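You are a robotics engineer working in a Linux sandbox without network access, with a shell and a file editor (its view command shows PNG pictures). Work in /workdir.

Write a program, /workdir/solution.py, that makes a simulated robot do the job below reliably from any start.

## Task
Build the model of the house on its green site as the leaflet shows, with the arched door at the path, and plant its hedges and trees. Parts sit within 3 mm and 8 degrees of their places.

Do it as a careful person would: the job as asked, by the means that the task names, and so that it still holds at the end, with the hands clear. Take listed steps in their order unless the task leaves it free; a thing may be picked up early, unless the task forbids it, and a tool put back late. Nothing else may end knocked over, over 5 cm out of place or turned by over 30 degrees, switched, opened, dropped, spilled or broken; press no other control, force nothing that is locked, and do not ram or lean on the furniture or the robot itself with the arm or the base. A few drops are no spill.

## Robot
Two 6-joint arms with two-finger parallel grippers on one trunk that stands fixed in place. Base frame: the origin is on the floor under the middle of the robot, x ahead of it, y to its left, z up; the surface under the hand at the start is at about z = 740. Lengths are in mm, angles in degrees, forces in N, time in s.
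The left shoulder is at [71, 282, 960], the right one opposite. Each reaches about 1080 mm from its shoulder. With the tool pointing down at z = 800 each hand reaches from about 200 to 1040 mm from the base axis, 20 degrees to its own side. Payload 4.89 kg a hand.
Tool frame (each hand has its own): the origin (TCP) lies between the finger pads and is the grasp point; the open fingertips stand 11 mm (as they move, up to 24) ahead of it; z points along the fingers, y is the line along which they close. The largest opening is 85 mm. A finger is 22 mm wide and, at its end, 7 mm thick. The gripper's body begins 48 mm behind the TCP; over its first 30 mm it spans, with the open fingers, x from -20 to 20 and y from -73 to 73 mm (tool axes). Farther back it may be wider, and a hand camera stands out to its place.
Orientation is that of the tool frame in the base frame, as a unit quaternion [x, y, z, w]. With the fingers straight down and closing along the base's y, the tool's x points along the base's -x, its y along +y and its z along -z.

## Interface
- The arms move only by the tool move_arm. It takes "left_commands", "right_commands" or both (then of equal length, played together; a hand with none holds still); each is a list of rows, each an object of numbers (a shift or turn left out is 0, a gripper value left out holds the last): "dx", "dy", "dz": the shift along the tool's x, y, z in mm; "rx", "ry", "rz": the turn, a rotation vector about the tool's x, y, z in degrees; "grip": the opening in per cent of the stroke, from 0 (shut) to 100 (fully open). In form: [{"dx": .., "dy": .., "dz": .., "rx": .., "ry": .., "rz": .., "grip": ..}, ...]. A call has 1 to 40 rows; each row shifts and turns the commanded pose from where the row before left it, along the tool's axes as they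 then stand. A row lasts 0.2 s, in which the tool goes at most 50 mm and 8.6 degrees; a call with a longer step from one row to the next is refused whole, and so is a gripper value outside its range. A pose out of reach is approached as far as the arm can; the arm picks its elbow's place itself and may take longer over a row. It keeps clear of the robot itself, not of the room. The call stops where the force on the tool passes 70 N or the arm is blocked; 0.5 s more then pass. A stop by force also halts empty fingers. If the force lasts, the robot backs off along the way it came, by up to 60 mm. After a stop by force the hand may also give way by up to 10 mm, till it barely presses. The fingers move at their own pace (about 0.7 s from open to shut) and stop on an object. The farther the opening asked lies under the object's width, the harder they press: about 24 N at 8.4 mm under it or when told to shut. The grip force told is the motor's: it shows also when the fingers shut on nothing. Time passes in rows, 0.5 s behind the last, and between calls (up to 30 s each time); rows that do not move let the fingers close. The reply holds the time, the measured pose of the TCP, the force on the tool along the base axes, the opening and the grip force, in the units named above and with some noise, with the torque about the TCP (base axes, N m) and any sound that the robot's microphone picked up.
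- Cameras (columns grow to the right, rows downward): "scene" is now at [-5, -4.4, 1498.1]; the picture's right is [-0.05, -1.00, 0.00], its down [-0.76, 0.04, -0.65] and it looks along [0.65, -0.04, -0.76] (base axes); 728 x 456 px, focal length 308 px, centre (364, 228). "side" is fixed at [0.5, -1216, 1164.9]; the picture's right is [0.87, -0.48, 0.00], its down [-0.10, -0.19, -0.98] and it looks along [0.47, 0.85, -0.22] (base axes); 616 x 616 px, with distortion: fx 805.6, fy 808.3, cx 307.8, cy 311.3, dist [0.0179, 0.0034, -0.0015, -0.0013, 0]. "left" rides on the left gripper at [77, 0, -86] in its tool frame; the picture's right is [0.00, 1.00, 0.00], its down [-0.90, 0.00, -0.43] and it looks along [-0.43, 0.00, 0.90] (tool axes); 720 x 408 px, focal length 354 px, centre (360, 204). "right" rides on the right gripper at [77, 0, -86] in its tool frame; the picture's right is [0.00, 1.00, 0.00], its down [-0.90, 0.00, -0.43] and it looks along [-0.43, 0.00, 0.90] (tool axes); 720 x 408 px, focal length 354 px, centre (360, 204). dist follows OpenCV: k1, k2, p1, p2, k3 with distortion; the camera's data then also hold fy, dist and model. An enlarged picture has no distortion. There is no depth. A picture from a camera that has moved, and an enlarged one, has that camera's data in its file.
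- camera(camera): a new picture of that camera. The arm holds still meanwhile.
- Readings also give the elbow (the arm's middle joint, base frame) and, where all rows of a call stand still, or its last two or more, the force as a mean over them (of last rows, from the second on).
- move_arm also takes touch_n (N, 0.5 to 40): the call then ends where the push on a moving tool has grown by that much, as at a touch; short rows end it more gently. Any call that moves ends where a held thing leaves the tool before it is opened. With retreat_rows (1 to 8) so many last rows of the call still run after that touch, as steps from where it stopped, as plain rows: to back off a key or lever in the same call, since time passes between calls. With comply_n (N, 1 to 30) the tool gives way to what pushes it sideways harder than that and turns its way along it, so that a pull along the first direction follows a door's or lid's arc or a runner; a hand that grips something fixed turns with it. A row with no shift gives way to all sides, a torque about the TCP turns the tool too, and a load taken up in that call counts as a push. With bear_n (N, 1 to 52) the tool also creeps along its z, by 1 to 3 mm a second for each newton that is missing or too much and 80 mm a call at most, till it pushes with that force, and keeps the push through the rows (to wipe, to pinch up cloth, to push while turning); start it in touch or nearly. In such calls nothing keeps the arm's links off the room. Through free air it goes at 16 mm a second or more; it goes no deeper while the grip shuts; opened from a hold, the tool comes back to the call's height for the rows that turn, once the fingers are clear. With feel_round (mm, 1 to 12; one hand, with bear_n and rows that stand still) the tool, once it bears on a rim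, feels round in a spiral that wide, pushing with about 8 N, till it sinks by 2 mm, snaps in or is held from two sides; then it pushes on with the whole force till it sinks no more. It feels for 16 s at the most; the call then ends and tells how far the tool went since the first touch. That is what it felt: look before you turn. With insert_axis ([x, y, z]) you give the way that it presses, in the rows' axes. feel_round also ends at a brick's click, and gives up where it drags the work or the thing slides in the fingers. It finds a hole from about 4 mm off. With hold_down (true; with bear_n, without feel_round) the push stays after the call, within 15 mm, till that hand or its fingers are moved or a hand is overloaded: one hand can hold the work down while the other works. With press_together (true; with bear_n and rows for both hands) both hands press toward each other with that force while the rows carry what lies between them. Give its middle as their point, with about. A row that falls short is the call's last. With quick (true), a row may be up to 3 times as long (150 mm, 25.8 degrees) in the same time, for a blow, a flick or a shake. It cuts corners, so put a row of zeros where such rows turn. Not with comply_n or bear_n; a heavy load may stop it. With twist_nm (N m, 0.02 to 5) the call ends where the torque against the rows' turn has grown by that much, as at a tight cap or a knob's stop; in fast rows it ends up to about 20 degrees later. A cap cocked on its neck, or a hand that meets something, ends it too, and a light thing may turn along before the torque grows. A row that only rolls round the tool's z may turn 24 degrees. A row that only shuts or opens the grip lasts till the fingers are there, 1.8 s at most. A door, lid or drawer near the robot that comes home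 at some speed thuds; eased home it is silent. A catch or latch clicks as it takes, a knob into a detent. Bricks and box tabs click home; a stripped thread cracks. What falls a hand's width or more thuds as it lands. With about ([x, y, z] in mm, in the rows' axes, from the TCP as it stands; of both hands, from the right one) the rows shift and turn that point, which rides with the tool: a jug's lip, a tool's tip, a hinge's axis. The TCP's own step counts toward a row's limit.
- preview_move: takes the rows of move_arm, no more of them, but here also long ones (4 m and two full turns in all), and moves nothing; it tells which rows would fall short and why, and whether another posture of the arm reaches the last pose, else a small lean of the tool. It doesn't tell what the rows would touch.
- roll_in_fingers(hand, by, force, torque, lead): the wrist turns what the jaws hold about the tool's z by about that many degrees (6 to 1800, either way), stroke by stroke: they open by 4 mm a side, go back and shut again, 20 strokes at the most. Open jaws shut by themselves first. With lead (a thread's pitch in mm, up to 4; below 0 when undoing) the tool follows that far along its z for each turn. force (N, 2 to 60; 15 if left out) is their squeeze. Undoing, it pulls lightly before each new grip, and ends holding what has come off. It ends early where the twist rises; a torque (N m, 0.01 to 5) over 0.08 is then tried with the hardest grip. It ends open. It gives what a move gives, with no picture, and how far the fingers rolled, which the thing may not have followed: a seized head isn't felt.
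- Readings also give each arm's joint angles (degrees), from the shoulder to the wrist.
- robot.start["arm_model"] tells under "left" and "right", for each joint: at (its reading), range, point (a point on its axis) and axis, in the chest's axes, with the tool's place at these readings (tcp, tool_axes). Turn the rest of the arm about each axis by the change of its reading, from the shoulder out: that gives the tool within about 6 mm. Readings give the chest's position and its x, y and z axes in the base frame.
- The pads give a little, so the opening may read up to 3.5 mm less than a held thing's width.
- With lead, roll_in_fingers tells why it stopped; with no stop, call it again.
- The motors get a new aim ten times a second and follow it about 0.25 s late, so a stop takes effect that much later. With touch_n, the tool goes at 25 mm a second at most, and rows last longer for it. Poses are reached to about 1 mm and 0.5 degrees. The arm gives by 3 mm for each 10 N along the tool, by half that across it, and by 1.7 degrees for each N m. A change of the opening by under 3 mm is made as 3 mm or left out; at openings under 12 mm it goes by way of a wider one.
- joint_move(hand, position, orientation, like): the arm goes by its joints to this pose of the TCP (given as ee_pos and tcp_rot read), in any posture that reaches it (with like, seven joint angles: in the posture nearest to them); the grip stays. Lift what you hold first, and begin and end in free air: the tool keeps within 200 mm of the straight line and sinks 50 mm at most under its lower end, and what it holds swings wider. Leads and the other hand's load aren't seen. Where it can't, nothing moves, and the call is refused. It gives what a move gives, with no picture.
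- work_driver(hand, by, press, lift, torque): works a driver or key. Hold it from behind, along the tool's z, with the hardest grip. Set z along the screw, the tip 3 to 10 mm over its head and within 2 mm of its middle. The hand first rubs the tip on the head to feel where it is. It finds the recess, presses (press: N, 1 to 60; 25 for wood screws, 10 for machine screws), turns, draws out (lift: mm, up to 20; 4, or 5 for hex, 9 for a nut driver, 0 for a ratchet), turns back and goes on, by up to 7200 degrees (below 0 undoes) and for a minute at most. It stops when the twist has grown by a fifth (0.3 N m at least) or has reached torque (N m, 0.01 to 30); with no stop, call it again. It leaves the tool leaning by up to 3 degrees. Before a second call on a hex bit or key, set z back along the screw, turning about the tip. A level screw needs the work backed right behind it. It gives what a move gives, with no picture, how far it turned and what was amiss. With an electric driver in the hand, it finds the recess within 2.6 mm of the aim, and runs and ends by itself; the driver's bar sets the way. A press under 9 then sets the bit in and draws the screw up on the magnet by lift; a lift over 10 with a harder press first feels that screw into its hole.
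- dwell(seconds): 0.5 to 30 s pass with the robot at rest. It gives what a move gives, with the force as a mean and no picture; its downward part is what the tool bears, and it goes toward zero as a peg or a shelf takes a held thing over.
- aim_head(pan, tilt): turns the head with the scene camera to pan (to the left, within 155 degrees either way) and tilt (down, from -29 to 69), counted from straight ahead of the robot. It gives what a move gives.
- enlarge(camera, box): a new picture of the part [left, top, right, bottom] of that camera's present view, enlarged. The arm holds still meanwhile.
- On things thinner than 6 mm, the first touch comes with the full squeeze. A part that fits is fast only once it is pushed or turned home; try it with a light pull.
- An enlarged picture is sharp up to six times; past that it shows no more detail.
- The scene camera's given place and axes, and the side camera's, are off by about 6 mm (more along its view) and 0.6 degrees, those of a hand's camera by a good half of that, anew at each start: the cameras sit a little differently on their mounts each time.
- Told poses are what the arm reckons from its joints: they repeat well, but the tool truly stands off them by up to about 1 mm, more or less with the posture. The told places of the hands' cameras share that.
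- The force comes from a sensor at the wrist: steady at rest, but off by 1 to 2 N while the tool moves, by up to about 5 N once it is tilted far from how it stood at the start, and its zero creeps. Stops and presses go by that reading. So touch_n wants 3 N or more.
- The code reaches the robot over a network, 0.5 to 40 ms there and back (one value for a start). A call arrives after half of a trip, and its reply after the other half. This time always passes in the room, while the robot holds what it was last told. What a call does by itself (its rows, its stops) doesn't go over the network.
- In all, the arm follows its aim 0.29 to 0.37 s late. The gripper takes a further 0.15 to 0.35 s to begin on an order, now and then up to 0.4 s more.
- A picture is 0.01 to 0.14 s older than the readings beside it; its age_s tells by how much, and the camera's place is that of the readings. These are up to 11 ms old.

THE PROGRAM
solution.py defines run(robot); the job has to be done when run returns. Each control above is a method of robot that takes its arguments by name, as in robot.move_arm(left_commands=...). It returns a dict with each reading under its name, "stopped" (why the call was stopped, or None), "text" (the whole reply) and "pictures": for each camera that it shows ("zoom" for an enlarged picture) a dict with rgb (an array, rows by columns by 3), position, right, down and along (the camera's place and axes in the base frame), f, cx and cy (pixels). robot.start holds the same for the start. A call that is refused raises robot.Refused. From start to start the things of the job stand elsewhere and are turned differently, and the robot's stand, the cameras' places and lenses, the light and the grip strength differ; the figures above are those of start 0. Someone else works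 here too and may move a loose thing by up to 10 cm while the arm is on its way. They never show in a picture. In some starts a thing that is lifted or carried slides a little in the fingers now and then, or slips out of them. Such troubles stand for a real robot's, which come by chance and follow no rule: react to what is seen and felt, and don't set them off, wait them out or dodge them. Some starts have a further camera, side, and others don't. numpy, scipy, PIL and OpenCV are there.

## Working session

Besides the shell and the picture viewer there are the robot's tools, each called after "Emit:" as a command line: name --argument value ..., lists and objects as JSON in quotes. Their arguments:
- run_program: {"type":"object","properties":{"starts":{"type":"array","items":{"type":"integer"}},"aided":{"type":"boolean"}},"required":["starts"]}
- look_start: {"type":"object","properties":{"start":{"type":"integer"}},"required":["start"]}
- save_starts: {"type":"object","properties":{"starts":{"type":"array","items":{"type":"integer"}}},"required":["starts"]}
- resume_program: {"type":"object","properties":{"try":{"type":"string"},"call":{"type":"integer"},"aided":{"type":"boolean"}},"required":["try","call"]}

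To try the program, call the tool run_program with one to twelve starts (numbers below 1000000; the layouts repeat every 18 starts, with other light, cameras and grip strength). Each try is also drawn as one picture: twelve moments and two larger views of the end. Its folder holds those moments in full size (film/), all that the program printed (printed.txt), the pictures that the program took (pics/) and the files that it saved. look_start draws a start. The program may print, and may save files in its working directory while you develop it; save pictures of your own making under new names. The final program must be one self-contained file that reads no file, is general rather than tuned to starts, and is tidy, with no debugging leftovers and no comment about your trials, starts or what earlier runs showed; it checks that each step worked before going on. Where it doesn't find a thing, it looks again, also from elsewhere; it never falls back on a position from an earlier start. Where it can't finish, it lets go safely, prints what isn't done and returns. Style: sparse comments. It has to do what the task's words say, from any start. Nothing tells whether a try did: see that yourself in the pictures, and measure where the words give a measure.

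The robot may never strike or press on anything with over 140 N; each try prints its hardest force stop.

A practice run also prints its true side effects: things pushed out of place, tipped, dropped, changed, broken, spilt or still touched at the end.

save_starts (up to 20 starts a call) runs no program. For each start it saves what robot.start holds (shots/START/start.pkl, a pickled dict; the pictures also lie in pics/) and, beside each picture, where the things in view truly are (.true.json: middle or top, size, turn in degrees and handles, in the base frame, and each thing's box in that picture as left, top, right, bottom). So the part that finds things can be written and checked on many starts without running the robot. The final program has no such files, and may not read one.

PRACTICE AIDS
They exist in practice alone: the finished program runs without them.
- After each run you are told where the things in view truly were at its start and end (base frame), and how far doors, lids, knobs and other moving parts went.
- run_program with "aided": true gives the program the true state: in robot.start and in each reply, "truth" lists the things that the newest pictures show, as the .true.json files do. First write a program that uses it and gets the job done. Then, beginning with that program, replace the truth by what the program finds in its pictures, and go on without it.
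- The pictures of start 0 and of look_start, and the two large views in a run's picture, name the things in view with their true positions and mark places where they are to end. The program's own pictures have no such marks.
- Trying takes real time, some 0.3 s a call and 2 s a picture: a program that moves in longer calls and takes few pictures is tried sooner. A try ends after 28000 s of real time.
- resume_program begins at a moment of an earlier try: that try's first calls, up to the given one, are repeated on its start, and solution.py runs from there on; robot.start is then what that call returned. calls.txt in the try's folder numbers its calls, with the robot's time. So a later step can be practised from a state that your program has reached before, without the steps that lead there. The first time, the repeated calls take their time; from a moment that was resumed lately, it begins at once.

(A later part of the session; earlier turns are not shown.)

Emit:
run_program --starts '[261075,910520,236999,906782,223377,855305,620424,415010,777371,438217,930178,310405]' --aided false

```text
start 261075: the program ran to its end; ended at 1191 s after 661 calls; force stops 0; side effects: none; picture: runs/041_start261075/film.png
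truly, at the start (base frame, mm): arched wall middle [813.0, 142.0, 788.0], turned -90.0 degrees; stone wall middle [770.0, 142.0, 788.0], turned -90.0 degrees; long slatted wall middle [727.0, 142.0, 782.0], turned -90.0 degrees; long slatted wall middle [684.0, 142.0, 782.0], turned -90.0 degrees; short white wall middle [813.0, 284.0, 788.0], turned -90.0 degrees; tall glazed wall middle [770.0, 284.0, 788.0], turned -90.0 degrees; short slatted wall middle [727.0, 284.0, 782.0], turned -90.0 degrees; low glazed wall middle [684.0, 284.0, 782.0], turned -90.0 degrees; partition middle [641.0, 284.0, 784.0], turned -90.0 degrees; staircase middle [545.0, 32.0, 779.0], turned 51.0 degrees; porch column middle [565.0, 306.0, 790.0], turned -90.0 degrees; porch column middle [565.0, 254.0, 790.0], turned -90.0 degrees; canopy floor middle [753.0, -372.0, 777.0], turned -90.0 degrees; flat roof middle [571.0, -380.0, 768.0], turned -161.0 degrees; chimney middle [652.0, 206.0, 774.0], turned -52.0 degrees; hedge middle [557.0, -77.0, 764.0], turned 81.0 degrees
truly, at the end (base frame, mm): arched wall middle [699.0, -100.0, 799.0], turned -90.0 degrees; stone wall middle [801.0, -100.0, 799.0], turned -90.0 degrees; long slatted wall middle [800.0, -100.0, 862.0], turned 90.0 degrees; long slatted wall middle [698.0, -100.0, 862.0], turned -90.0 degrees; short white wall middle [750.0, -33.0, 799.0], turned 180.0 degrees; tall glazed wall middle [750.0, -167.0, 799.0], turned 0.0 degrees; short slatted wall middle [750.0, -33.0, 862.0], turned 180.0 degrees; low glazed wall middle [749.0, -167.0, 862.0], turned 0.0 degrees; partition middle [749.0, -118.0, 795.0], turned 180.0 degrees; staircase middle [750.0, -62.0, 795.0], turned -90.0 degrees; porch column middle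 [666.0, -40.0, 797.0], turned -90.0 degrees; porch column middle [666.0, -160.0, 797.0], turned -90.0 degrees; canopy floor middle [731.0, -100.0, 852.0], turned -90.0 degrees; flat roof middle [749.0, -100.0, 900.0], turned -90.0 degrees; chimney middle [777.0, -54.0, 913.0], turned 0.0 degrees; hedge middle [623.0, -25.0, 780.0], turned -90.0 degrees
The house is built and planted.

start 910520: the program ran to its end; ended at 1264 s after 693 calls; force stops 0; side effects: none; picture: runs/041_start910520/film.png
truly, at the start (base frame, mm): arched wall middle [763.0, 292.0, 788.0], turned -90.0 degrees; stone wall middle [720.0, 292.0, 788.0], turned -90.0 degrees; long slatted wall middle [677.0, 292.0, 782.0], turned -90.0 degrees; long slatted wall middle [634.0, 292.0, 782.0], turned -90.0 degrees; short white wall middle [763.0, 434.0, 788.0], turned -90.0 degrees; tall glazed wall middle [720.0, 434.0, 788.0], turned -90.0 degrees; short slatted wall middle [677.0, 434.0, 782.0], turned -90.0 degrees; low glazed wall middle [634.0, 434.0, 782.0], turned -90.0 degrees; partition middle [591.0, 434.0, 784.0], turned -90.0 degrees; staircase middle [462.0, 331.0, 779.0], turned 176.0 degrees; porch column middle [515.0, 456.0, 790.0], turned -90.0 degrees; porch column middle [515.0, 404.0, 790.0], turned -90.0 degrees; canopy floor middle [687.0, -246.0, 777.0], turned -174.0 degrees; flat roof middle [530.0, -222.0, 768.0], turned -90.0 degrees; chimney middle [557.0, 367.0, 774.0], turned -85.0 degrees; hedge middle [488.0, 133.0, 764.0], turned -108.0 degrees
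truly, at the end (base frame, mm): arched wall middle [649.0, 50.0, 799.0], turned -90.0 degrees; stone wall middle [751.0, 50.0, 799.0], turned 90.0 degrees; long slatted wall middle [751.0, 49.0, 862.0], turned -90.0 degrees; long slatted wall middle [649.0, 49.0, 862.0], turned -90.0 degrees; short white wall middle [700.0, 117.0, 799.0], turned -180.0 degrees; tall glazed wall middle [700.0, -17.0, 799.0], turned -180.0 degrees; short slatted wall middle [700.0, 116.0, 862.0], turned 180.0 degrees; low glazed wall middle [700.0, -18.0, 862.0], turned 0.0 degrees; partition middle [700.0, 32.0, 795.0], turned 0.0 degrees; staircase middle [700.0, 88.0, 795.0], turned -90.0 degrees; porch column middle [616.0, 110.0, 797.0], turned -90.0 degrees; porch column middle [616.0, -10.0, 797.0], turned -90.0 degrees; canopy floor middle [682.0, 49.0, 852.0], turned -90.0 degrees; flat roof middle [700.0, 50.0, 900.0], turned -90.0 degrees; chimney middle [728.0, 96.0, 913.0], turned 0.0 degrees; hedge middle [573.0, 125.0, 780.0], turned -90.0 degrees
stone wall: it slipped out of the fingers
The house is built and planted.

start 236999: the program ran to its end; ended at 1361 s after 774 calls; force stops 0; side effects: none; picture: runs/041_start236999/film.png
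truly, at the start (base frame, mm): arched wall middle [863.0, 242.0, 788.0], turned -90.0 degrees; stone wall middle [820.0, 242.0, 788.0], turned -90.0 degrees; long slatted wall middle [777.0, 242.0, 782.0], turned -90.0 degrees; long slatted wall middle [734.0, 242.0, 782.0], turned -90.0 degrees; short white wall middle [863.0, 384.0, 788.0], turned -90.0 degrees; tall glazed wall middle [820.0, 384.0, 788.0], turned -90.0 degrees; short slatted wall middle [777.0, 384.0, 782.0], turned -90.0 degrees; low glazed wall middle [734.0, 384.0, 782.0], turned -90.0 degrees; partition middle [691.0, 384.0, 784.0], turned -90.0 degrees; staircase middle [539.0, 413.0, 774.0], turned -81.0 degrees; porch column middle [615.0, 406.0, 790.0], turned -90.0 degrees; porch column middle [615.0, 354.0, 790.0], turned -90.0 degrees; canopy floor middle [803.0, -272.0, 777.0], turned -90.0 degrees; flat roof middle [615.0, -269.0, 768.0], turned -177.0 degrees; chimney middle [667.0, 326.0, 774.0], turned -86.0 degrees; hedge middle [562.0, 111.0, 764.0], turned -60.0 degrees
truly, at the end (base frame, mm): arched wall middle [748.0, -1.0, 799.0], turned -90.0 degrees; stone wall middle [851.0, 0.0, 799.0], turned -90.0 degrees; long slatted wall middle [748.0, 0.0, 862.0], turned 90.0 degrees; long slatted wall middle [851.0, -1.0, 862.0], turned -90.0 degrees; short white wall middle [799.0, 67.0, 799.0], turned 180.0 degrees; tall glazed wall middle [799.0, -68.0, 799.0], turned 0.0 degrees; short slatted wall middle [800.0, 66.0, 862.0], turned 0.0 degrees; low glazed wall middle [799.0, -68.0, 862.0], turned 179.0 degrees; partition middle [799.0, -19.0, 795.0], turned 0.0 degrees; staircase middle [800.0, 38.0, 795.0], turned -90.0 degrees; porch column middle [716.0, 59.0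, 797.0], turned -90.0 degrees; porch column middle [715.0, -60.0, 797.0], turned -90.0 degrees; canopy floor middle [781.0, -1.0, 852.0], turned -90.0 degrees; flat roof middle [799.0, 0.0, 900.0], turned -90.0 degrees; chimney middle [827.0, 45.0, 913.0], turned 0.0 degrees; hedge middle [672.0, 75.0, 780.0], turned -90.0 degrees
long slatted wall: it sits badly in the fingers
long slatted wall: it sits badly in the fingers
hedge: the fingers met something
The house is built and planted.

start 906782: the program ran to its end; ended at 1268 s after 688 calls; force stops 0; side effects: none; picture: runs/041_start906782/film.png
truly, at the start (base frame, mm): arched wall middle [763.0, 292.0, 788.0], turned -90.0 degrees; stone wall middle [720.0, 292.0, 788.0], turned -90.0 degrees; long slatted wall middle [677.0, 292.0, 782.0], turned -90.0 degrees; long slatted wall middle [634.0, 292.0, 782.0], turned -90.0 degrees; short white wall middle [763.0, 434.0, 788.0], turned -90.0 degrees; tall glazed wall middle [720.0, 434.0, 788.0], turned -90.0 degrees; short slatted wall middle [677.0, 434.0, 782.0], turned -90.0 degrees; low glazed wall middle [634.0, 434.0, 782.0], turned -90.0 degrees; partition middle [591.0, 434.0, 784.0], turned -90.0 degrees; staircase middle [468.0, 328.0, 779.0], turned -94.0 degrees; porch column middle [515.0, 456.0, 790.0], turned -90.0 degrees; porch column middle [515.0, 404.0, 790.0], turned -90.0 degrees; canopy floor middle [703.0, -222.0, 777.0], turned -90.0 degrees; flat roof middle [530.0, -222.0, 768.0], turned -90.0 degrees; chimney middle [577.0, 370.0, 774.0], turned 162.0 degrees; hedge middle [513.0, 159.0, 764.0], turned 95.0 degrees
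truly, at the end (base frame, mm): arched wall middle [649.0, 50.0, 799.0], turned -90.0 degrees; stone wall middle [751.0, 50.0, 799.0], turned -90.0 degrees; long slatted wall middle [750.0, 49.0, 862.0], turned 90.0 degrees; long slatted wall middle [648.0, 49.0, 862.0], turned 90.0 degrees; short white wall middle [700.0, 117.0, 799.0], turned 180.0 degrees; tall glazed wall middle [699.0, -17.0, 799.0], turned -180.0 degrees; short slatted wall middle [699.0, 117.0, 862.0], turned 180.0 degrees; low glazed wall middle [699.0, -18.0, 862.0], turned 0.0 degrees; partition middle [700.0, 32.0, 795.0], turned 0.0 degrees; staircase middle [700.0, 88.0, 795.0], turned -90.0 degrees; porch column middle [615.0, 110.0, 797.0], turned -90.0 degrees; porch column middle [616.0, -10.0, 797.0], turned -90.0 degrees; canopy floor middle [681.0, 49.0, 852.0], turned -90.0 degrees; flat roof middle [700.0, 50.0, 900.0], turned -90.0 degrees; chimney middle [728.0, 96.0, 913.0], turned -90.0 degrees; hedge middle [573.0, 125.0, 780.0], turned 90.0 degrees
The house is built and planted.

start 223377: the program ran to its end; ended at 1402 s after 798 calls; force stops 0; side effects: none; picture: runs/041_start223377/film.png
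truly, at the start (base frame, mm): arched wall middle [763.0, 192.0, 788.0], turned -90.0 degrees; stone wall middle [720.0, 192.0, 788.0], turned -90.0 degrees; long slatted wall middle [677.0, 192.0, 782.0], turned -90.0 degrees; long slatted wall middle [634.0, 192.0, 782.0], turned -90.0 degrees; short white wall middle [763.0, 334.0, 788.0], turned -90.0 degrees; tall glazed wall middle [720.0, 334.0, 788.0], turned -90.0 degrees; short slatted wall middle [677.0, 334.0, 782.0], turned -90.0 degrees; low glazed wall middle [634.0, 334.0, 782.0], turned -90.0 degrees; partition middle [591.0, 334.0, 784.0], turned -90.0 degrees; staircase middle [473.0, 364.0, 779.0], turned -166.0 degrees; porch column middle [515.0, 356.0, 790.0], turned -90.0 degrees; porch column middle [515.0, 304.0, 790.0], turned -90.0 degrees; canopy floor middle [703.0, -322.0, 777.0], turned -90.0 degrees; flat roof middle [530.0, -322.0, 768.0], turned -90.0 degrees; chimney middle [580.0, 247.0, 774.0], turned 50.0 degrees; hedge middle [496.0, 58.0, 764.0], turned -111.0 degrees
truly, at the end (base frame, mm): arched wall middle [649.0, -51.0, 799.0], turned -90.0 degrees; stone wall middle [751.0, -50.0, 799.0], turned -90.0 degrees; long slatted wall middle [751.0, -50.0, 862.0], turned -90.0 degrees; long slatted wall middle [649.0, -50.0, 862.0], turned 90.0 degrees; short white wall middle [700.0, 17.0, 799.0], turned 0.0 degrees; tall glazed wall middle [700.0, -117.0, 799.0], turned 180.0 degrees; short slatted wall middle [700.0, 17.0, 862.0], turned 180.0 degrees; low glazed wall middle [700.0, -117.0, 862.0], turned 180.0 degrees; partition middle [700.0, -68.0, 795.0], turned 0.0 degrees; staircase middle [700.0, -12.0, 795.0], turned -90.0 degrees; porch column middle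 [616.0, 10.0, 797.0], turned -90.0 degrees; porch column middle [616.0, -111.0, 797.0], turned -90.0 degrees; canopy floor middle [682.0, -50.0, 852.0], turned -90.0 degrees; flat roof middle [700.0, -50.0, 900.0], turned -90.0 degrees; chimney middle [728.0, -4.0, 913.0], turned 90.0 degrees; hedge middle [573.0, 25.0, 780.0], turned -90.0 degrees
tall glazed wall: it slipped out of the fingers
long slatted wall: it slipped out of the fingers
long slatted wall: it slipped out of the fingers
The house is built and planted.

start 855305: the program ran to its end; ended at 302 s after 125 calls; force stops 0; side effects: none; picture: runs/041_start855305/film.png
truly, at the start (base frame, mm): arched wall middle [763.0, 242.0, 788.0], turned -90.0 degrees; stone wall middle [720.0, 242.0, 788.0], turned -90.0 degrees; long slatted wall middle [677.0, 242.0, 782.0], turned -90.0 degrees; long slatted wall middle [634.0, 242.0, 782.0], turned -90.0 degrees; short white wall middle [763.0, 384.0, 788.0], turned -90.0 degrees; tall glazed wall middle [720.0, 384.0, 788.0], turned -90.0 degrees; short slatted wall middle [677.0, 384.0, 782.0], turned -90.0 degrees; low glazed wall middle [634.0, 384.0, 782.0], turned -90.0 degrees; partition middle [591.0, 384.0, 784.0], turned -90.0 degrees; staircase middle [498.0, 313.0, 779.0], turned -78.0 degrees; porch column middle [515.0, 406.0, 790.0], turned -90.0 degrees; porch column middle [515.0, 354.0, 790.0], turned -90.0 degrees; canopy floor middle [703.0, -272.0, 777.0], turned -90.0 degrees; flat roof middle [516.0, -275.0, 768.0], turned -15.0 degrees; chimney middle [558.0, 298.0, 774.0], turned 76.0 degrees; hedge middle [468.0, 117.0, 764.0], turned 92.0 degrees
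truly, at the end (base frame, mm): arched wall middle [763.0, 242.0, 788.0], turned -90.0 degrees; stone wall middle [720.0, 242.0, 788.0], turned -90.0 degrees; long slatted wall middle [677.0, 242.0, 782.0], turned -90.0 degrees; long slatted wall middle [634.0, 242.0, 782.0], turned -90.0 degrees; short white wall middle [763.0, 384.0, 788.0], turned -90.0 degrees; tall glazed wall middle [720.0, 384.0, 788.0], turned -90.0 degrees; short slatted wall middle [677.0, 384.0, 782.0], turned -90.0 degrees; low glazed wall middle [634.0, 384.0, 782.0], turned -90.0 degrees; partition middle [700.0, -18.0, 795.0], turned 0.0 degrees; staircase middle [498.0, 313.0, 779.0], turned -78.0 degrees; porch column middle [515.0, 406.0, 790.0], turned -90.0 degrees; porch column middle [515.0, 354.0, 790.0], turned -90.0 degrees; canopy floor middle [703.0, -272.0, 777.0], turned -90.0 degrees; flat roof middle [516.0, -275.0, 768.0], turned -15.0 degrees; chimney middle [558.0, 298.0, 774.0], turned 76.0 degrees; hedge middle [468.0, 117.0, 764.0], turned 92.0 degrees
staircase: stopped on the way
staircase: stopped on the way
staircase: stopped on the way
staircase: stopped on the way
staircase: stopped on the way
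staircase: stopped on the way
staircase: stopped on the way
staircase: stopped on the way
staircase: stopped on the way
Stopped: stopped on the way
Not in place: staircase, stone wall, arched wall, tall glazed wall, short white wall, column, column, canopy floor, long slatted wall, long slatted wall, low glazed wall, short slatted wall, roof, chimney, cypress, round tree, round tree, hedge, hedge

start 620424: the program ran to its end; ended at 1117 s after 663 calls; force stops 0; side effects: none; picture: runs/041_start620424/film.png
truly, at the start (base frame, mm): arched wall middle [763.0, 192.0, 788.0], turned -90.0 degrees; stone wall middle [720.0, 192.0, 788.0], turned -90.0 degrees; long slatted wall middle [677.0, 192.0, 782.0], turned -90.0 degrees; long slatted wall middle [634.0, 192.0, 782.0], turned -90.0 degrees; short white wall middle [763.0, 334.0, 788.0], turned -90.0 degrees; tall glazed wall middle [720.0, 334.0, 788.0], turned -90.0 degrees; short slatted wall middle [677.0, 334.0, 782.0], turned -90.0 degrees; low glazed wall middle [634.0, 334.0, 782.0], turned -90.0 degrees; partition middle [591.0, 334.0, 784.0], turned -90.0 degrees; staircase middle [510.0, 144.0, 779.0], turned -34.0 degrees; porch column middle [515.0, 356.0, 790.0], turned -90.0 degrees; porch column middle [515.0, 304.0, 790.0], turned -90.0 degrees; canopy floor middle [698.0, -347.0, 777.0], turned 9.0 degrees; flat roof middle [530.0, -322.0, 768.0], turned -90.0 degrees; chimney middle [565.0, 235.0, 774.0], turned -90.0 degrees; hedge middle [516.0, 66.0, 764.0], turned -89.0 degrees
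truly, at the end (base frame, mm): arched wall middle [649.0, -50.0, 799.0], turned -90.0 degrees; stone wall middle [751.0, -50.0, 799.0], turned -90.0 degrees; long slatted wall middle [751.0, -51.0, 862.0], turned 90.0 degrees; long slatted wall middle [649.0, -51.0, 862.0], turned -90.0 degrees; short white wall middle [700.0, 17.0, 799.0], turned 180.0 degrees; tall glazed wall middle [700.0, -117.0, 799.0], turned 180.0 degrees; short slatted wall middle [700.0, 16.0, 862.0], turned 180.0 degrees; low glazed wall middle [700.0, -118.0, 862.0], turned 180.0 degrees; partition middle [700.0, -68.0, 795.0], turned 0.0 degrees; staircase middle [700.0, -12.0, 795.0], turned -90.0 degrees; porch column middle [616.0, 10.0, 797.0], turned -90.0 degrees; porch column middle [616.0, -110.0, 797.0], turned -90.0 degrees; canopy floor middle [682.0, -51.0, 852.0], turned -90.0 degrees; flat roof middle [700.0, -51.0, 900.0], turned -90.0 degrees; chimney middle [727.0, -5.0, 913.0], turned 0.0 degrees; hedge middle [573.0, 25.0, 780.0], turned -90.0 degrees
The house is built and planted.

start 415010: the program ran to its end; ended at 1152 s after 673 calls; force stops 0; side effects: none; picture: runs/041_start415010/film.png
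truly, at the start (base frame, mm): arched wall middle [763.0, 142.0, 788.0], turned -90.0 degrees; stone wall middle [720.0, 142.0, 788.0], turned -90.0 degrees; long slatted wall middle [677.0, 142.0, 782.0], turned -90.0 degrees; long slatted wall middle [634.0, 142.0, 782.0], turned -90.0 degrees; short white wall middle [763.0, 284.0, 788.0], turned -90.0 degrees; tall glazed wall middle [720.0, 284.0, 788.0], turned -90.0 degrees; short slatted wall middle [677.0, 284.0, 782.0], turned -90.0 degrees; low glazed wall middle [634.0, 284.0, 782.0], turned -90.0 degrees; partition middle [591.0, 284.0, 784.0], turned -90.0 degrees; staircase middle [511.0, 135.0, 779.0], turned -13.0 degrees; porch column middle [515.0, 306.0, 790.0], turned -90.0 degrees; porch column middle [515.0, 254.0, 790.0], turned -90.0 degrees; canopy floor middle [703.0, -372.0, 777.0], turned -90.0 degrees; flat roof middle [518.0, -392.0, 768.0], turned -176.0 degrees; chimney middle [587.0, 211.0, 774.0], turned 40.0 degrees; hedge middle [471.0, -31.0, 764.0], turned 95.0 degrees
truly, at the end (base frame, mm): arched wall middle [649.0, -100.0, 799.0], turned -90.0 degrees; stone wall middle [751.0, -100.0, 799.0], turned 90.0 degrees; long slatted wall middle [751.0, -101.0, 862.0], turned -90.0 degrees; long slatted wall middle [648.0, -101.0, 862.0], turned -90.0 degrees; short white wall middle [699.0, -33.0, 799.0], turned 180.0 degrees; tall glazed wall middle [699.0, -168.0, 799.0], turned 0.0 degrees; short slatted wall middle [700.0, -34.0, 862.0], turned 180.0 degrees; low glazed wall middle [700.0, -168.0, 862.0], turned 0.0 degrees; partition middle [699.0, -119.0, 795.0], turned 0.0 degrees; staircase middle [700.0, -62.0, 795.0], turned -90.0 degrees; porch column middle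 [616.0, -40.0, 797.0], turned -90.0 degrees; porch column middle [616.0, -161.0, 797.0], turned -90.0 degrees; canopy floor middle [682.0, -101.0, 852.0], turned -90.0 degrees; flat roof middle [700.0, -101.0, 900.0], turned -90.0 degrees; chimney middle [728.0, -55.0, 913.0], turned 90.0 degrees; hedge middle [572.0, -25.0, 780.0], turned 90.0 degrees
The house is built and planted.

start 777371: the program ran to its end; ended at 1298 s after 723 calls; force stops 0; side effects: none; picture: runs/041_start777371/film.png
truly, at the start (base frame, mm): arched wall middle [763.0, 192.0, 788.0], turned -90.0 degrees; stone wall middle [720.0, 192.0, 788.0], turned -90.0 degrees; long slatted wall middle [677.0, 192.0, 782.0], turned -90.0 degrees; long slatted wall middle [634.0, 192.0, 782.0], turned -90.0 degrees; short white wall middle [763.0, 334.0, 788.0], turned -90.0 degrees; tall glazed wall middle [720.0, 334.0, 788.0], turned -90.0 degrees; short slatted wall middle [677.0, 334.0, 782.0], turned -90.0 degrees; low glazed wall middle [634.0, 334.0, 782.0], turned -90.0 degrees; partition middle [591.0, 334.0, 784.0], turned -90.0 degrees; staircase middle [542.0, 187.0, 779.0], turned 14.0 degrees; porch column middle [515.0, 356.0, 790.0], turned -90.0 degrees; porch column middle [515.0, 304.0, 790.0], turned -90.0 degrees; canopy floor middle [703.0, -322.0, 777.0], turned -90.0 degrees; flat roof middle [530.0, -322.0, 768.0], turned -90.0 degrees; chimney middle [566.0, 270.0, 774.0], turned -109.0 degrees; hedge middle [455.0, 83.0, 763.0], turned -39.0 degrees
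truly, at the end (base frame, mm): arched wall middle [649.0, -50.0, 799.0], turned -90.0 degrees; stone wall middle [751.0, -50.0, 799.0], turned -90.0 degrees; long slatted wall middle [751.0, -50.0, 862.0], turned 90.0 degrees; long slatted wall middle [649.0, -51.0, 862.0], turned 90.0 degrees; short white wall middle [700.0, 17.0, 799.0], turned 180.0 degrees; tall glazed wall middle [700.0, -117.0, 799.0], turned 0.0 degrees; short slatted wall middle [699.0, 17.0, 862.0], turned 180.0 degrees; low glazed wall middle [700.0, -118.0, 862.0], turned 0.0 degrees; partition middle [700.0, -68.0, 795.0], turned 0.0 degrees; staircase middle [700.0, -12.0, 795.0], turned -90.0 degrees; porch column middle [616.0, 10.0, 797.0], turned -90.0 degrees; porch column middle [616.0, -110.0, 797.0], turned -90.0 degrees; canopy floor middle [682.0, -51.0, 852.0], turned -90.0 degrees; flat roof middle [700.0, -50.0, 900.0], turned -90.0 degrees; chimney middle [728.0, -4.0, 913.0], turned 0.0 degrees; hedge middle [573.0, 25.0, 780.0], turned -90.0 degrees
stone wall: it slipped out of the fingers
long slatted wall: it slipped out of the fingers
The house is built and planted.

start 438217: the program ran to its end; ended at 1324 s after 730 calls; force stops 0; side effects: none; picture: runs/041_start438217/film.png
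truly, at the start (base frame, mm): arched wall middle [863.0, 292.0, 788.0], turned -90.0 degrees; stone wall middle [820.0, 292.0, 788.0], turned -90.0 degrees; long slatted wall middle [777.0, 292.0, 782.0], turned -90.0 degrees; long slatted wall middle [734.0, 292.0, 782.0], turned -90.0 degrees; short white wall middle [863.0, 434.0, 788.0], turned -90.0 degrees; tall glazed wall middle [820.0, 434.0, 788.0], turned -90.0 degrees; short slatted wall middle [777.0, 434.0, 782.0], turned -90.0 degrees; low glazed wall middle [734.0, 434.0, 782.0], turned -90.0 degrees; partition middle [691.0, 434.0, 784.0], turned -90.0 degrees; staircase middle [622.0, 292.0, 779.0], turned -84.0 degrees; porch column middle [615.0, 456.0, 790.0], turned -90.0 degrees; porch column middle [615.0, 404.0, 790.0], turned -90.0 degrees; canopy floor middle [803.0, -222.0, 777.0], turned -90.0 degrees; flat roof middle [630.0, -222.0, 768.0], turned -90.0 degrees; chimney middle [665.0, 335.0, 774.0], turned -90.0 degrees; hedge middle [575.0, 216.0, 764.0], turned 1.0 degrees
truly, at the end (base frame, mm): arched wall middle [748.0, 50.0, 799.0], turned -90.0 degrees; stone wall middle [850.0, 50.0, 799.0], turned 90.0 degrees; long slatted wall middle [850.0, 49.0, 862.0], turned -90.0 degrees; long slatted wall middle [748.0, 49.0, 862.0], turned -90.0 degrees; short white wall middle [799.0, 117.0, 799.0], turned -180.0 degrees; tall glazed wall middle [800.0, -17.0, 799.0], turned 0.0 degrees; short slatted wall middle [798.0, 117.0, 862.0], turned 0.0 degrees; low glazed wall middle [799.0, -18.0, 862.0], turned 0.0 degrees; partition middle [799.0, 32.0, 795.0], turned 0.0 degrees; staircase middle [799.0, 88.0, 795.0], turned -90.0 degrees; porch column middle [715.0, 110.0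, 797.0], turned -90.0 degrees; porch column middle [715.0, -10.0, 797.0], turned -90.0 degrees; canopy floor middle [781.0, 49.0, 852.0], turned -90.0 degrees; flat roof middle [798.0, 49.0, 900.0], turned -90.0 degrees; chimney middle [826.0, 95.0, 913.0], turned 0.0 degrees; hedge middle [672.0, 125.0, 780.0], turned -90.0 degrees
short slatted wall: it slipped out of the fingers
round tree: it slipped out of the fingers
The house is built and planted.

start 930178: the program ran to its end; ended at 1282 s after 703 calls; force stops 0; side effects: none; picture: runs/041_start930178/film.png
truly, at the start (base frame, mm): arched wall middle [763.0, 192.0, 788.0], turned -90.0 degrees; stone wall middle [720.0, 192.0, 788.0], turned -90.0 degrees; long slatted wall middle [677.0, 192.0, 782.0], turned -90.0 degrees; long slatted wall middle [634.0, 192.0, 782.0], turned -90.0 degrees; short white wall middle [763.0, 334.0, 788.0], turned -90.0 degrees; tall glazed wall middle [720.0, 334.0, 788.0], turned -90.0 degrees; short slatted wall middle [677.0, 334.0, 782.0], turned -90.0 degrees; low glazed wall middle [634.0, 334.0, 782.0], turned -90.0 degrees; partition middle [591.0, 334.0, 784.0], turned -90.0 degrees; staircase middle [550.0, 190.0, 779.0], turned -111.0 degrees; porch column middle [515.0, 356.0, 790.0], turned -90.0 degrees; porch column middle [515.0, 304.0, 790.0], turned -90.0 degrees; canopy floor middle [686.0, -337.0, 777.0], turned 73.0 degrees; flat roof middle [482.0, -333.0, 768.0], turned 87.0 degrees; chimney middle [603.0, 245.0, 774.0], turned 124.0 degrees; hedge middle [497.0, -37.0, 764.0], turned -111.0 degrees
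truly, at the end (base frame, mm): arched wall middle [649.0, -50.0, 799.0], turned -90.0 degrees; stone wall middle [751.0, -50.0, 799.0], turned -90.0 degrees; long slatted wall middle [751.0, -51.0, 862.0], turned 90.0 degrees; long slatted wall middle [649.0, -51.0, 862.0], turned 90.0 degrees; short white wall middle [700.0, 17.0, 799.0], turned -180.0 degrees; tall glazed wall middle [700.0, -117.0, 799.0], turned 0.0 degrees; short slatted wall middle [699.0, 16.0, 862.0], turned -180.0 degrees; low glazed wall middle [700.0, -118.0, 862.0], turned 0.0 degrees; partition middle [700.0, -68.0, 795.0], turned 0.0 degrees; staircase middle [700.0, -12.0, 795.0], turned -90.0 degrees; porch column middle [616.0, 10.0, 797.0], turned -90.0 degrees; porch column middle [616.0, -110.0, 797.0], turned -90.0 degrees; canopy floor middle [682.0, -51.0, 852.0], turned -90.0 degrees; flat roof middle [700.0, -50.0, 900.0], turned -90.0 degrees; chimney middle [728.0, -4.0, 913.0], turned -180.0 degrees; hedge middle [573.0, 25.0, 780.0], turned -90.0 degrees
The house is built and planted.

start 310405: the program ran to its end; ended at 1203 s after 661 calls; force stops 0; side effects: none; picture: runs/041_start310405/film.png
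truly, at the start (base frame, mm): arched wall middle [813.0, 142.0, 788.0], turned -90.0 degrees; stone wall middle [770.0, 142.0, 788.0], turned -90.0 degrees; long slatted wall middle [727.0, 142.0, 782.0], turned -90.0 degrees; long slatted wall middle [684.0, 142.0, 782.0], turned -90.0 degrees; short white wall middle [813.0, 284.0, 788.0], turned -90.0 degrees; tall glazed wall middle [770.0, 284.0, 788.0], turned -90.0 degrees; short slatted wall middle [727.0, 284.0, 782.0], turned -90.0 degrees; low glazed wall middle [684.0, 284.0, 782.0], turned -90.0 degrees; partition middle [641.0, 284.0, 784.0], turned -90.0 degrees; staircase middle [543.0, 181.0, 779.0], turned 54.0 degrees; porch column middle [565.0, 306.0, 790.0], turned -90.0 degrees; porch column middle [565.0, 254.0, 790.0], turned -90.0 degrees; canopy floor middle [753.0, -372.0, 777.0], turned -90.0 degrees; flat roof middle [580.0, -372.0, 768.0], turned -90.0 degrees; chimney middle [633.0, 215.0, 774.0], turned -50.0 degrees; hedge middle [529.0, -50.0, 764.0], turned 134.0 degrees
truly, at the end (base frame, mm): arched wall middle [699.0, -100.0, 799.0], turned -90.0 degrees; stone wall middle [801.0, -100.0, 799.0], turned 90.0 degrees; long slatted wall middle [800.0, -100.0, 862.0], turned -90.0 degrees; long slatted wall middle [698.0, -100.0, 862.0], turned 90.0 degrees; short white wall middle [749.0, -33.0, 799.0], turned 0.0 degrees; tall glazed wall middle [749.0, -167.0, 799.0], turned 0.0 degrees; short slatted wall middle [749.0, -34.0, 862.0], turned 180.0 degrees; low glazed wall middle [749.0, -168.0, 862.0], turned -180.0 degrees; partition middle [749.0, -118.0, 795.0], turned 180.0 degrees; staircase middle [750.0, -62.0, 795.0], turned -90.0 degrees; porch column middle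 [666.0, -40.0, 797.0], turned -90.0 degrees; porch column middle [666.0, -160.0, 797.0], turned -90.0 degrees; canopy floor middle [731.0, -101.0, 852.0], turned -90.0 degrees; flat roof middle [749.0, -101.0, 900.0], turned -90.0 degrees; chimney middle [777.0, -55.0, 913.0], turned 0.0 degrees; hedge middle [623.0, -25.0, 780.0], turned -90.0 degrees
The house is built and planted.
```

```bash
cd /workdir; ls runs/041_start855305; sed -n 60,130p runs/041_start855305/calls.txt | cut -c1-420; cat src/d_arms.py
```

```text
calls.txt
film
film.png
pics
printed.txt
solution.py
60 139.3 s move_arm
61 140.6 s move_arm
62 142.7 s move_arm
63 144.0 s move_arm
64 144.0 s enlarge
65 144.1 s enlarge
66 144.1 s camera
67 148.3 s move_arm
68 149.8 s move_arm
69 152.3 s move_arm
70 152.3 s enlarge
71 152.4 s enlarge
72 152.4 s camera
73 160.7 s move_arm
74 162.8 s move_arm
75 167.0 s move_arm
76 169.9 s move_arm
77 174.3 s move_arm
78 174.3 s enlarge
79 174.4 s enlarge
80 174.4 s enlarge
81 183.4 s move_arm
82 186.1 s move_arm
83 190.5 s move_arm
84 190.5 s enlarge
85 190.6 s enlarge
86 190.6 s enlarge
87 199.8 s move_arm
88 202.4 s move_arm
89 206.8 s move_arm
90 206.9 s enlarge
91 206.9 s enlarge
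92 207.0 s enlarge
93 216.0 s move_arm
94 217.1 s move_arm
95 221.7 s move_arm
96 221.8 s enlarge
97 221.8 s enlarge
98 221.9 s enlarge
99 231.0 s move_arm
100 233.7 s move_arm
101 238.1 s move_arm
102 238.2 s enlarge
103 238.2 s enlarge
104 238.3 s enlarge
105 247.5 s move_arm
106 250.4 s move_arm
107 254.8 s move_arm
108 254.8 s enlarge
109 254.9 s enlarge
110 254.9 s enlarge
111 264.1 s move_arm
112 265.6 s move_arm
113 270.2 s move_arm
114 270.3 s enlarge
115 270.3 s enlarge
116 270.4 s enlarge
117 279.5 s move_arm
118 282.4 s move_arm
119 286.8 s move_arm
120 286.8 s enlarge
121 286.9 s enlarge
122 286.9 s enlarge
123 295.9 s move_arm
124 297.4 s move_arm
125 302.0 s move_arm


# ---------------------------------------------------------------- the arms

class Trouble(Exception):
    """A step did not go as it should; weight is how many of the step's attempts that uses up."""
    weight = 1


class Unseen(Trouble):
    weight = 4


class HemmedIn(Trouble):
    weight = 0.4


class Dropped(Trouble):
    def __init__(self, part):
        super().__init__('it slipped out of the fingers')
        self.part = part


def between(A, B, s, spin=0.0):
    """The pose a share s of the way from A to B; spin adds whole turns about the tool's z."""
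    lean = align(A[:3, 2], B[:3, 2])
    roll = heading(A[:3, :3].T @ lean[:3, :3].T @ B[:3, 0])
    T = untwist(twist(lean) * s) @ A @ turn(Z, (roll + spin) * s)
    return placed(T, A[:3, 3] + s * (B[:3, 3] - A[:3, 3]))


def line(A, B, step=45.0, swing=7.5, spin=0.0):
    far, turned = gap(A, B)
    if spin:
        turned = 360 - turned + 2 * angle(A[:3, 2], B[:3, 2])
    count = int(max(far / step, turned / swing)) + 1
    return [between(A, B, (k + 1) / count, spin) for k in range(count)]


@lru_cache(None)
def link(length, radius):
    return Shape().solid([apply(turn(Z, a), (radius, 0, z)) for a in range(0, 360, 45) for z in (-radius, length + radius)])


class Arm:
    def __init__(self, robot, side):
        self.robot, self.side = robot, side
        self.read(robot.start)
        self.aim = self.pose
        model = robot.start['arm_model'][side]
        chest = np.array(robot.start['chest axes'], float)
        self.live = [k for k, (low, high) in enumerate(model['range']) if high > low]
        self.limits = np.array(model['range'], float)[self.live]
        self.limits[2, 0] += 14  # an elbow that is nearly straight leaves no room to lift
        self.points = np.array(model['point'], float)[self.live] @ chest + robot.start['chest position']
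        self.axes = unit(np.array(model['axis'], float)[self.live] @ chest)
        self.zero, self.zero_pose = self.joints, self.pose
        self.outward = np.sign(self.points[0, 1])
        self.home = shift(self.points[0] + [290, 270 * self.outward, 110]) @ DOWN
        self.load = self.hold = None  # the part in the fingers, and the tool's pose on it
        self.beside = []  # the other hand where it is parked

    def read(self, reply):
        self.reply = reply
        self.pose = shift(reply[self.side + '_ee_pos'])
        self.pose[:3, :3] = Rotation.from_quat(reply[self.side + '_tcp_rot']).as_matrix()
        self.force = np.array(reply[self.side + '_force'], float)
        self.width = reply[self.side + '_gripper_width']

    @property
    def joints(self):
        return np.array(self.reply[self.side + '_joint angles'], float)[self.live]

    def forward(self, joints):
        T, points, axes = np.eye(4), [], []
        for point, axis, change in zip(self.points, self.axes, joints - self.zero):
            points.append(apply(T, point))
            axes.append(T[:3, :3] @ axis)
            step = turn(axis, change)
            T = T @ placed(step, point - step[:3, :3] @ point)
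        return T @ self.zero_pose, np.array(points), np.array(axes)

    def bodies(self, grow=0.0):
        _, points, axes = self.forward(self.joints)
        elbow = points[2] + axes[2] * (axes[2] @ (points[1] - points[2]))
        points = [points[1], elbow, *points[2:]]
        links = [Body(link(round(np.linalg.norm(b - a)), radius), placed(align(Z, b - a), a))
                 for a, b, radius in zip(points, points[1:], (65, 75, 55, 55, 55))]
        return links + [Body(gripper(round(self.width), grow), self.pose)]

    def trace(self, joints, poses, margin):
        """The joint angles at the end of a run of poses, or None where the arm cannot follow; the last joint is unbounded."""
        low, high = np.minimum(self.limits[:, 0] + margin, joints - 1), np.maximum(self.limits[:, 1] - margin, joints + 1)
        for goal in poses:
            for _ in range(12):
                T, points, axes = self.forward(joints)
                miss = np.r_[(goal[:3, 3] - T[:3, 3]) / 300, np.radians(twist(goal @ inv(T))[3:])]
                if np.abs(miss).max() < 0.002:
                    break
                J = np.c_[np.cross(axes, T[:3, 3] - points) / 300, axes].T
                joints = joints + np.degrees(np.clip(np.linalg.solve(J.T @ J + 1e-4 * np.eye(6), J.T @ miss), -0.4, 0.4))
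            else:
                return None
            if ((joints < low) | (joints > high))[:-1].any() or np.linalg.norm(np.cross(axes[3], axes[5])) < 0.3:
                return None
        return joints

    def reaches(self, T, obstacles=()):
        """Whether the tool can work at T, with the wrist clear of the obstacles."""
        joints = self.trace(self.zero, line(self.zero_pose, T, 250, 60), 14)
        if joints is None or abs((joints[-1] + 180) % 360 - 180) > self.limits[-1, 1] - 7:
            return False
        _, points, _ = self.forward(joints)
        wrist = np.vstack([np.linspace(a, b, 4) for a, b in zip(points[2:], points[3:])])
        if any(body.shape.distance(apply(inv(body.world), wrist), 70) < 70 for body in (*obstacles, *self.beside)):
            return False
        return clearance(gripper(85), T, self.beside, 40) >= 40

    def way(self, start, joints, goal, step=45.0):
        """Poses from start to goal that keep the wrist within its stops, and the joint angles at the end."""
        roll = heading(start[:3, :3].T @ align(goal[:3, 2], start[:3, 2])[:3, :3] @ goal[:3, 0])
        for spin in (0, -360 * np.sign(roll)):
            poses = line(start, goal, step, spin=spin)
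            end = self.trace(joints, poses[3::4] + poses[-1:], 6)
            if end is not None and abs(end[-1]) < self.limits[-1, 1] - 1:
                return poses, end
        raise Trouble('out of reach')

    def send(self, poses, rest=0, **options):
        """Runs through the poses, one a row; tells whether the arm got to the end."""
        rows = []
        for A, B in zip([self.aim] + poses, poses):
            rows.append(dict(zip(('dx', 'dy', 'dz', 'rx', 'ry', 'rz'), twist(inv(A) @ B).tolist())))
        rows += [{}] * rest
        for k in range(0, len(rows), 40):
            self.read(self.robot.move_arm(**{self.side + '_commands': rows[k:k + 40]}, **options))
            self.aim = (poses[:k + 40] or [self.aim])[-1]
            far, turned = gap(self.pose, self.aim)
            why = self.reply['stopped'] or ''
            short = bool(why) or far > 6 or turned > 3
            if short:
                self.aim = self.pose
            if self.load:
                self.load.T = self.pose @ inv(self.hold)
                if self.width < 2 or 'left the tool' in why:
                    part, self.load = self.load, None
                    raise Dropped(part)
            if 'passed its limit' in why:
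                raise Trouble('the hand ran into something')
            if short:
                return False
        return True

    def go(self, *goals, step=45.0):
        """Moves through free air, with a pause at each goal, and takes out the drift of the aim."""
        poses, joints, start = [], self.joints, self.aim
        for goal in goals:
            if max(gap(start, goal)) > 0.2:
                more, joints = self.way(start, joints, goal, step)
                poses, start = poses + more + [goal] * 2, goal
        if not self.send(poses):
            raise Trouble('stopped on the way')
        self.aim = between(self.aim, self.pose, 0.75)

    def feel(self, goal, force=5.0, step=4.0):
        """Moves straight toward a pose; tells whether something was touched first."""
        return not self.send(line(self.aim, goal, step, 2), touch_n=force)

    def grip(self, opening):
        self.read(self.robot.move_arm(**{self.side + '_commands': [{'grip': float(np.clip(opening / 0.85, 0, 100))}, {}]}))


class Eye:
    """A camera, on a hand or on the head."""

    def __init__(self, robot, arm=None):
        self.robot, self.arm, self.name = robot, arm, arm.side if arm else 'scene'
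        self.mount, self.play = Mount(), (0.8, 0.2) if arm else (0.3, 0.03)
        self.lens = View(robot.start['pictures'][self.name], self.mount)
        self.parked = None  # how the camera stands off its told pose while the arm is parked

    @property
    def view(self):
        """The camera's geometry as it stands now."""
        if self.arm:
            self.lens.slack.T = self.arm.pose @ CAMERA
        return self.lens

    def whole(self, covers):
        picture = self.robot.camera(camera=self.name)['pictures'][self.name]
        self.lens = View(picture, self.mount)
        return View(picture, self.mount, covers, self.play)

    def closeup(self, point, width, covers):
        view = self.view
        half = view.size / 2 * np.clip(width * view.scale(point) / view.size[0], 1 / 6, 1)
        middle = np.clip(view.project(point), half, view.size - half)
        box = np.r_[middle - half, middle + half].round(1).tolist()
        view = View(self.robot.enlarge(camera=self.name, box=box)['pictures']['zoom'], self.mount, covers, self.play)
        if self.parked is not None and gap(self.arm.pose, self.arm.home)[0] < 10:
            view.slack.anchor = view.slack.T = view.slack.T @ self.parked
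            view.play = view.play / 2
        return view


def looking_at(point, far, yaw, pitch):
    """The tool pose whose camera looks at a point, toward yaw and by pitch off the vertical."""
    T = turn(Z, yaw) @ turn(Y, 25.5 - pitch) @ DOWN
    return placed(T, point - apply(T @ CAMERA, Z * far))
```

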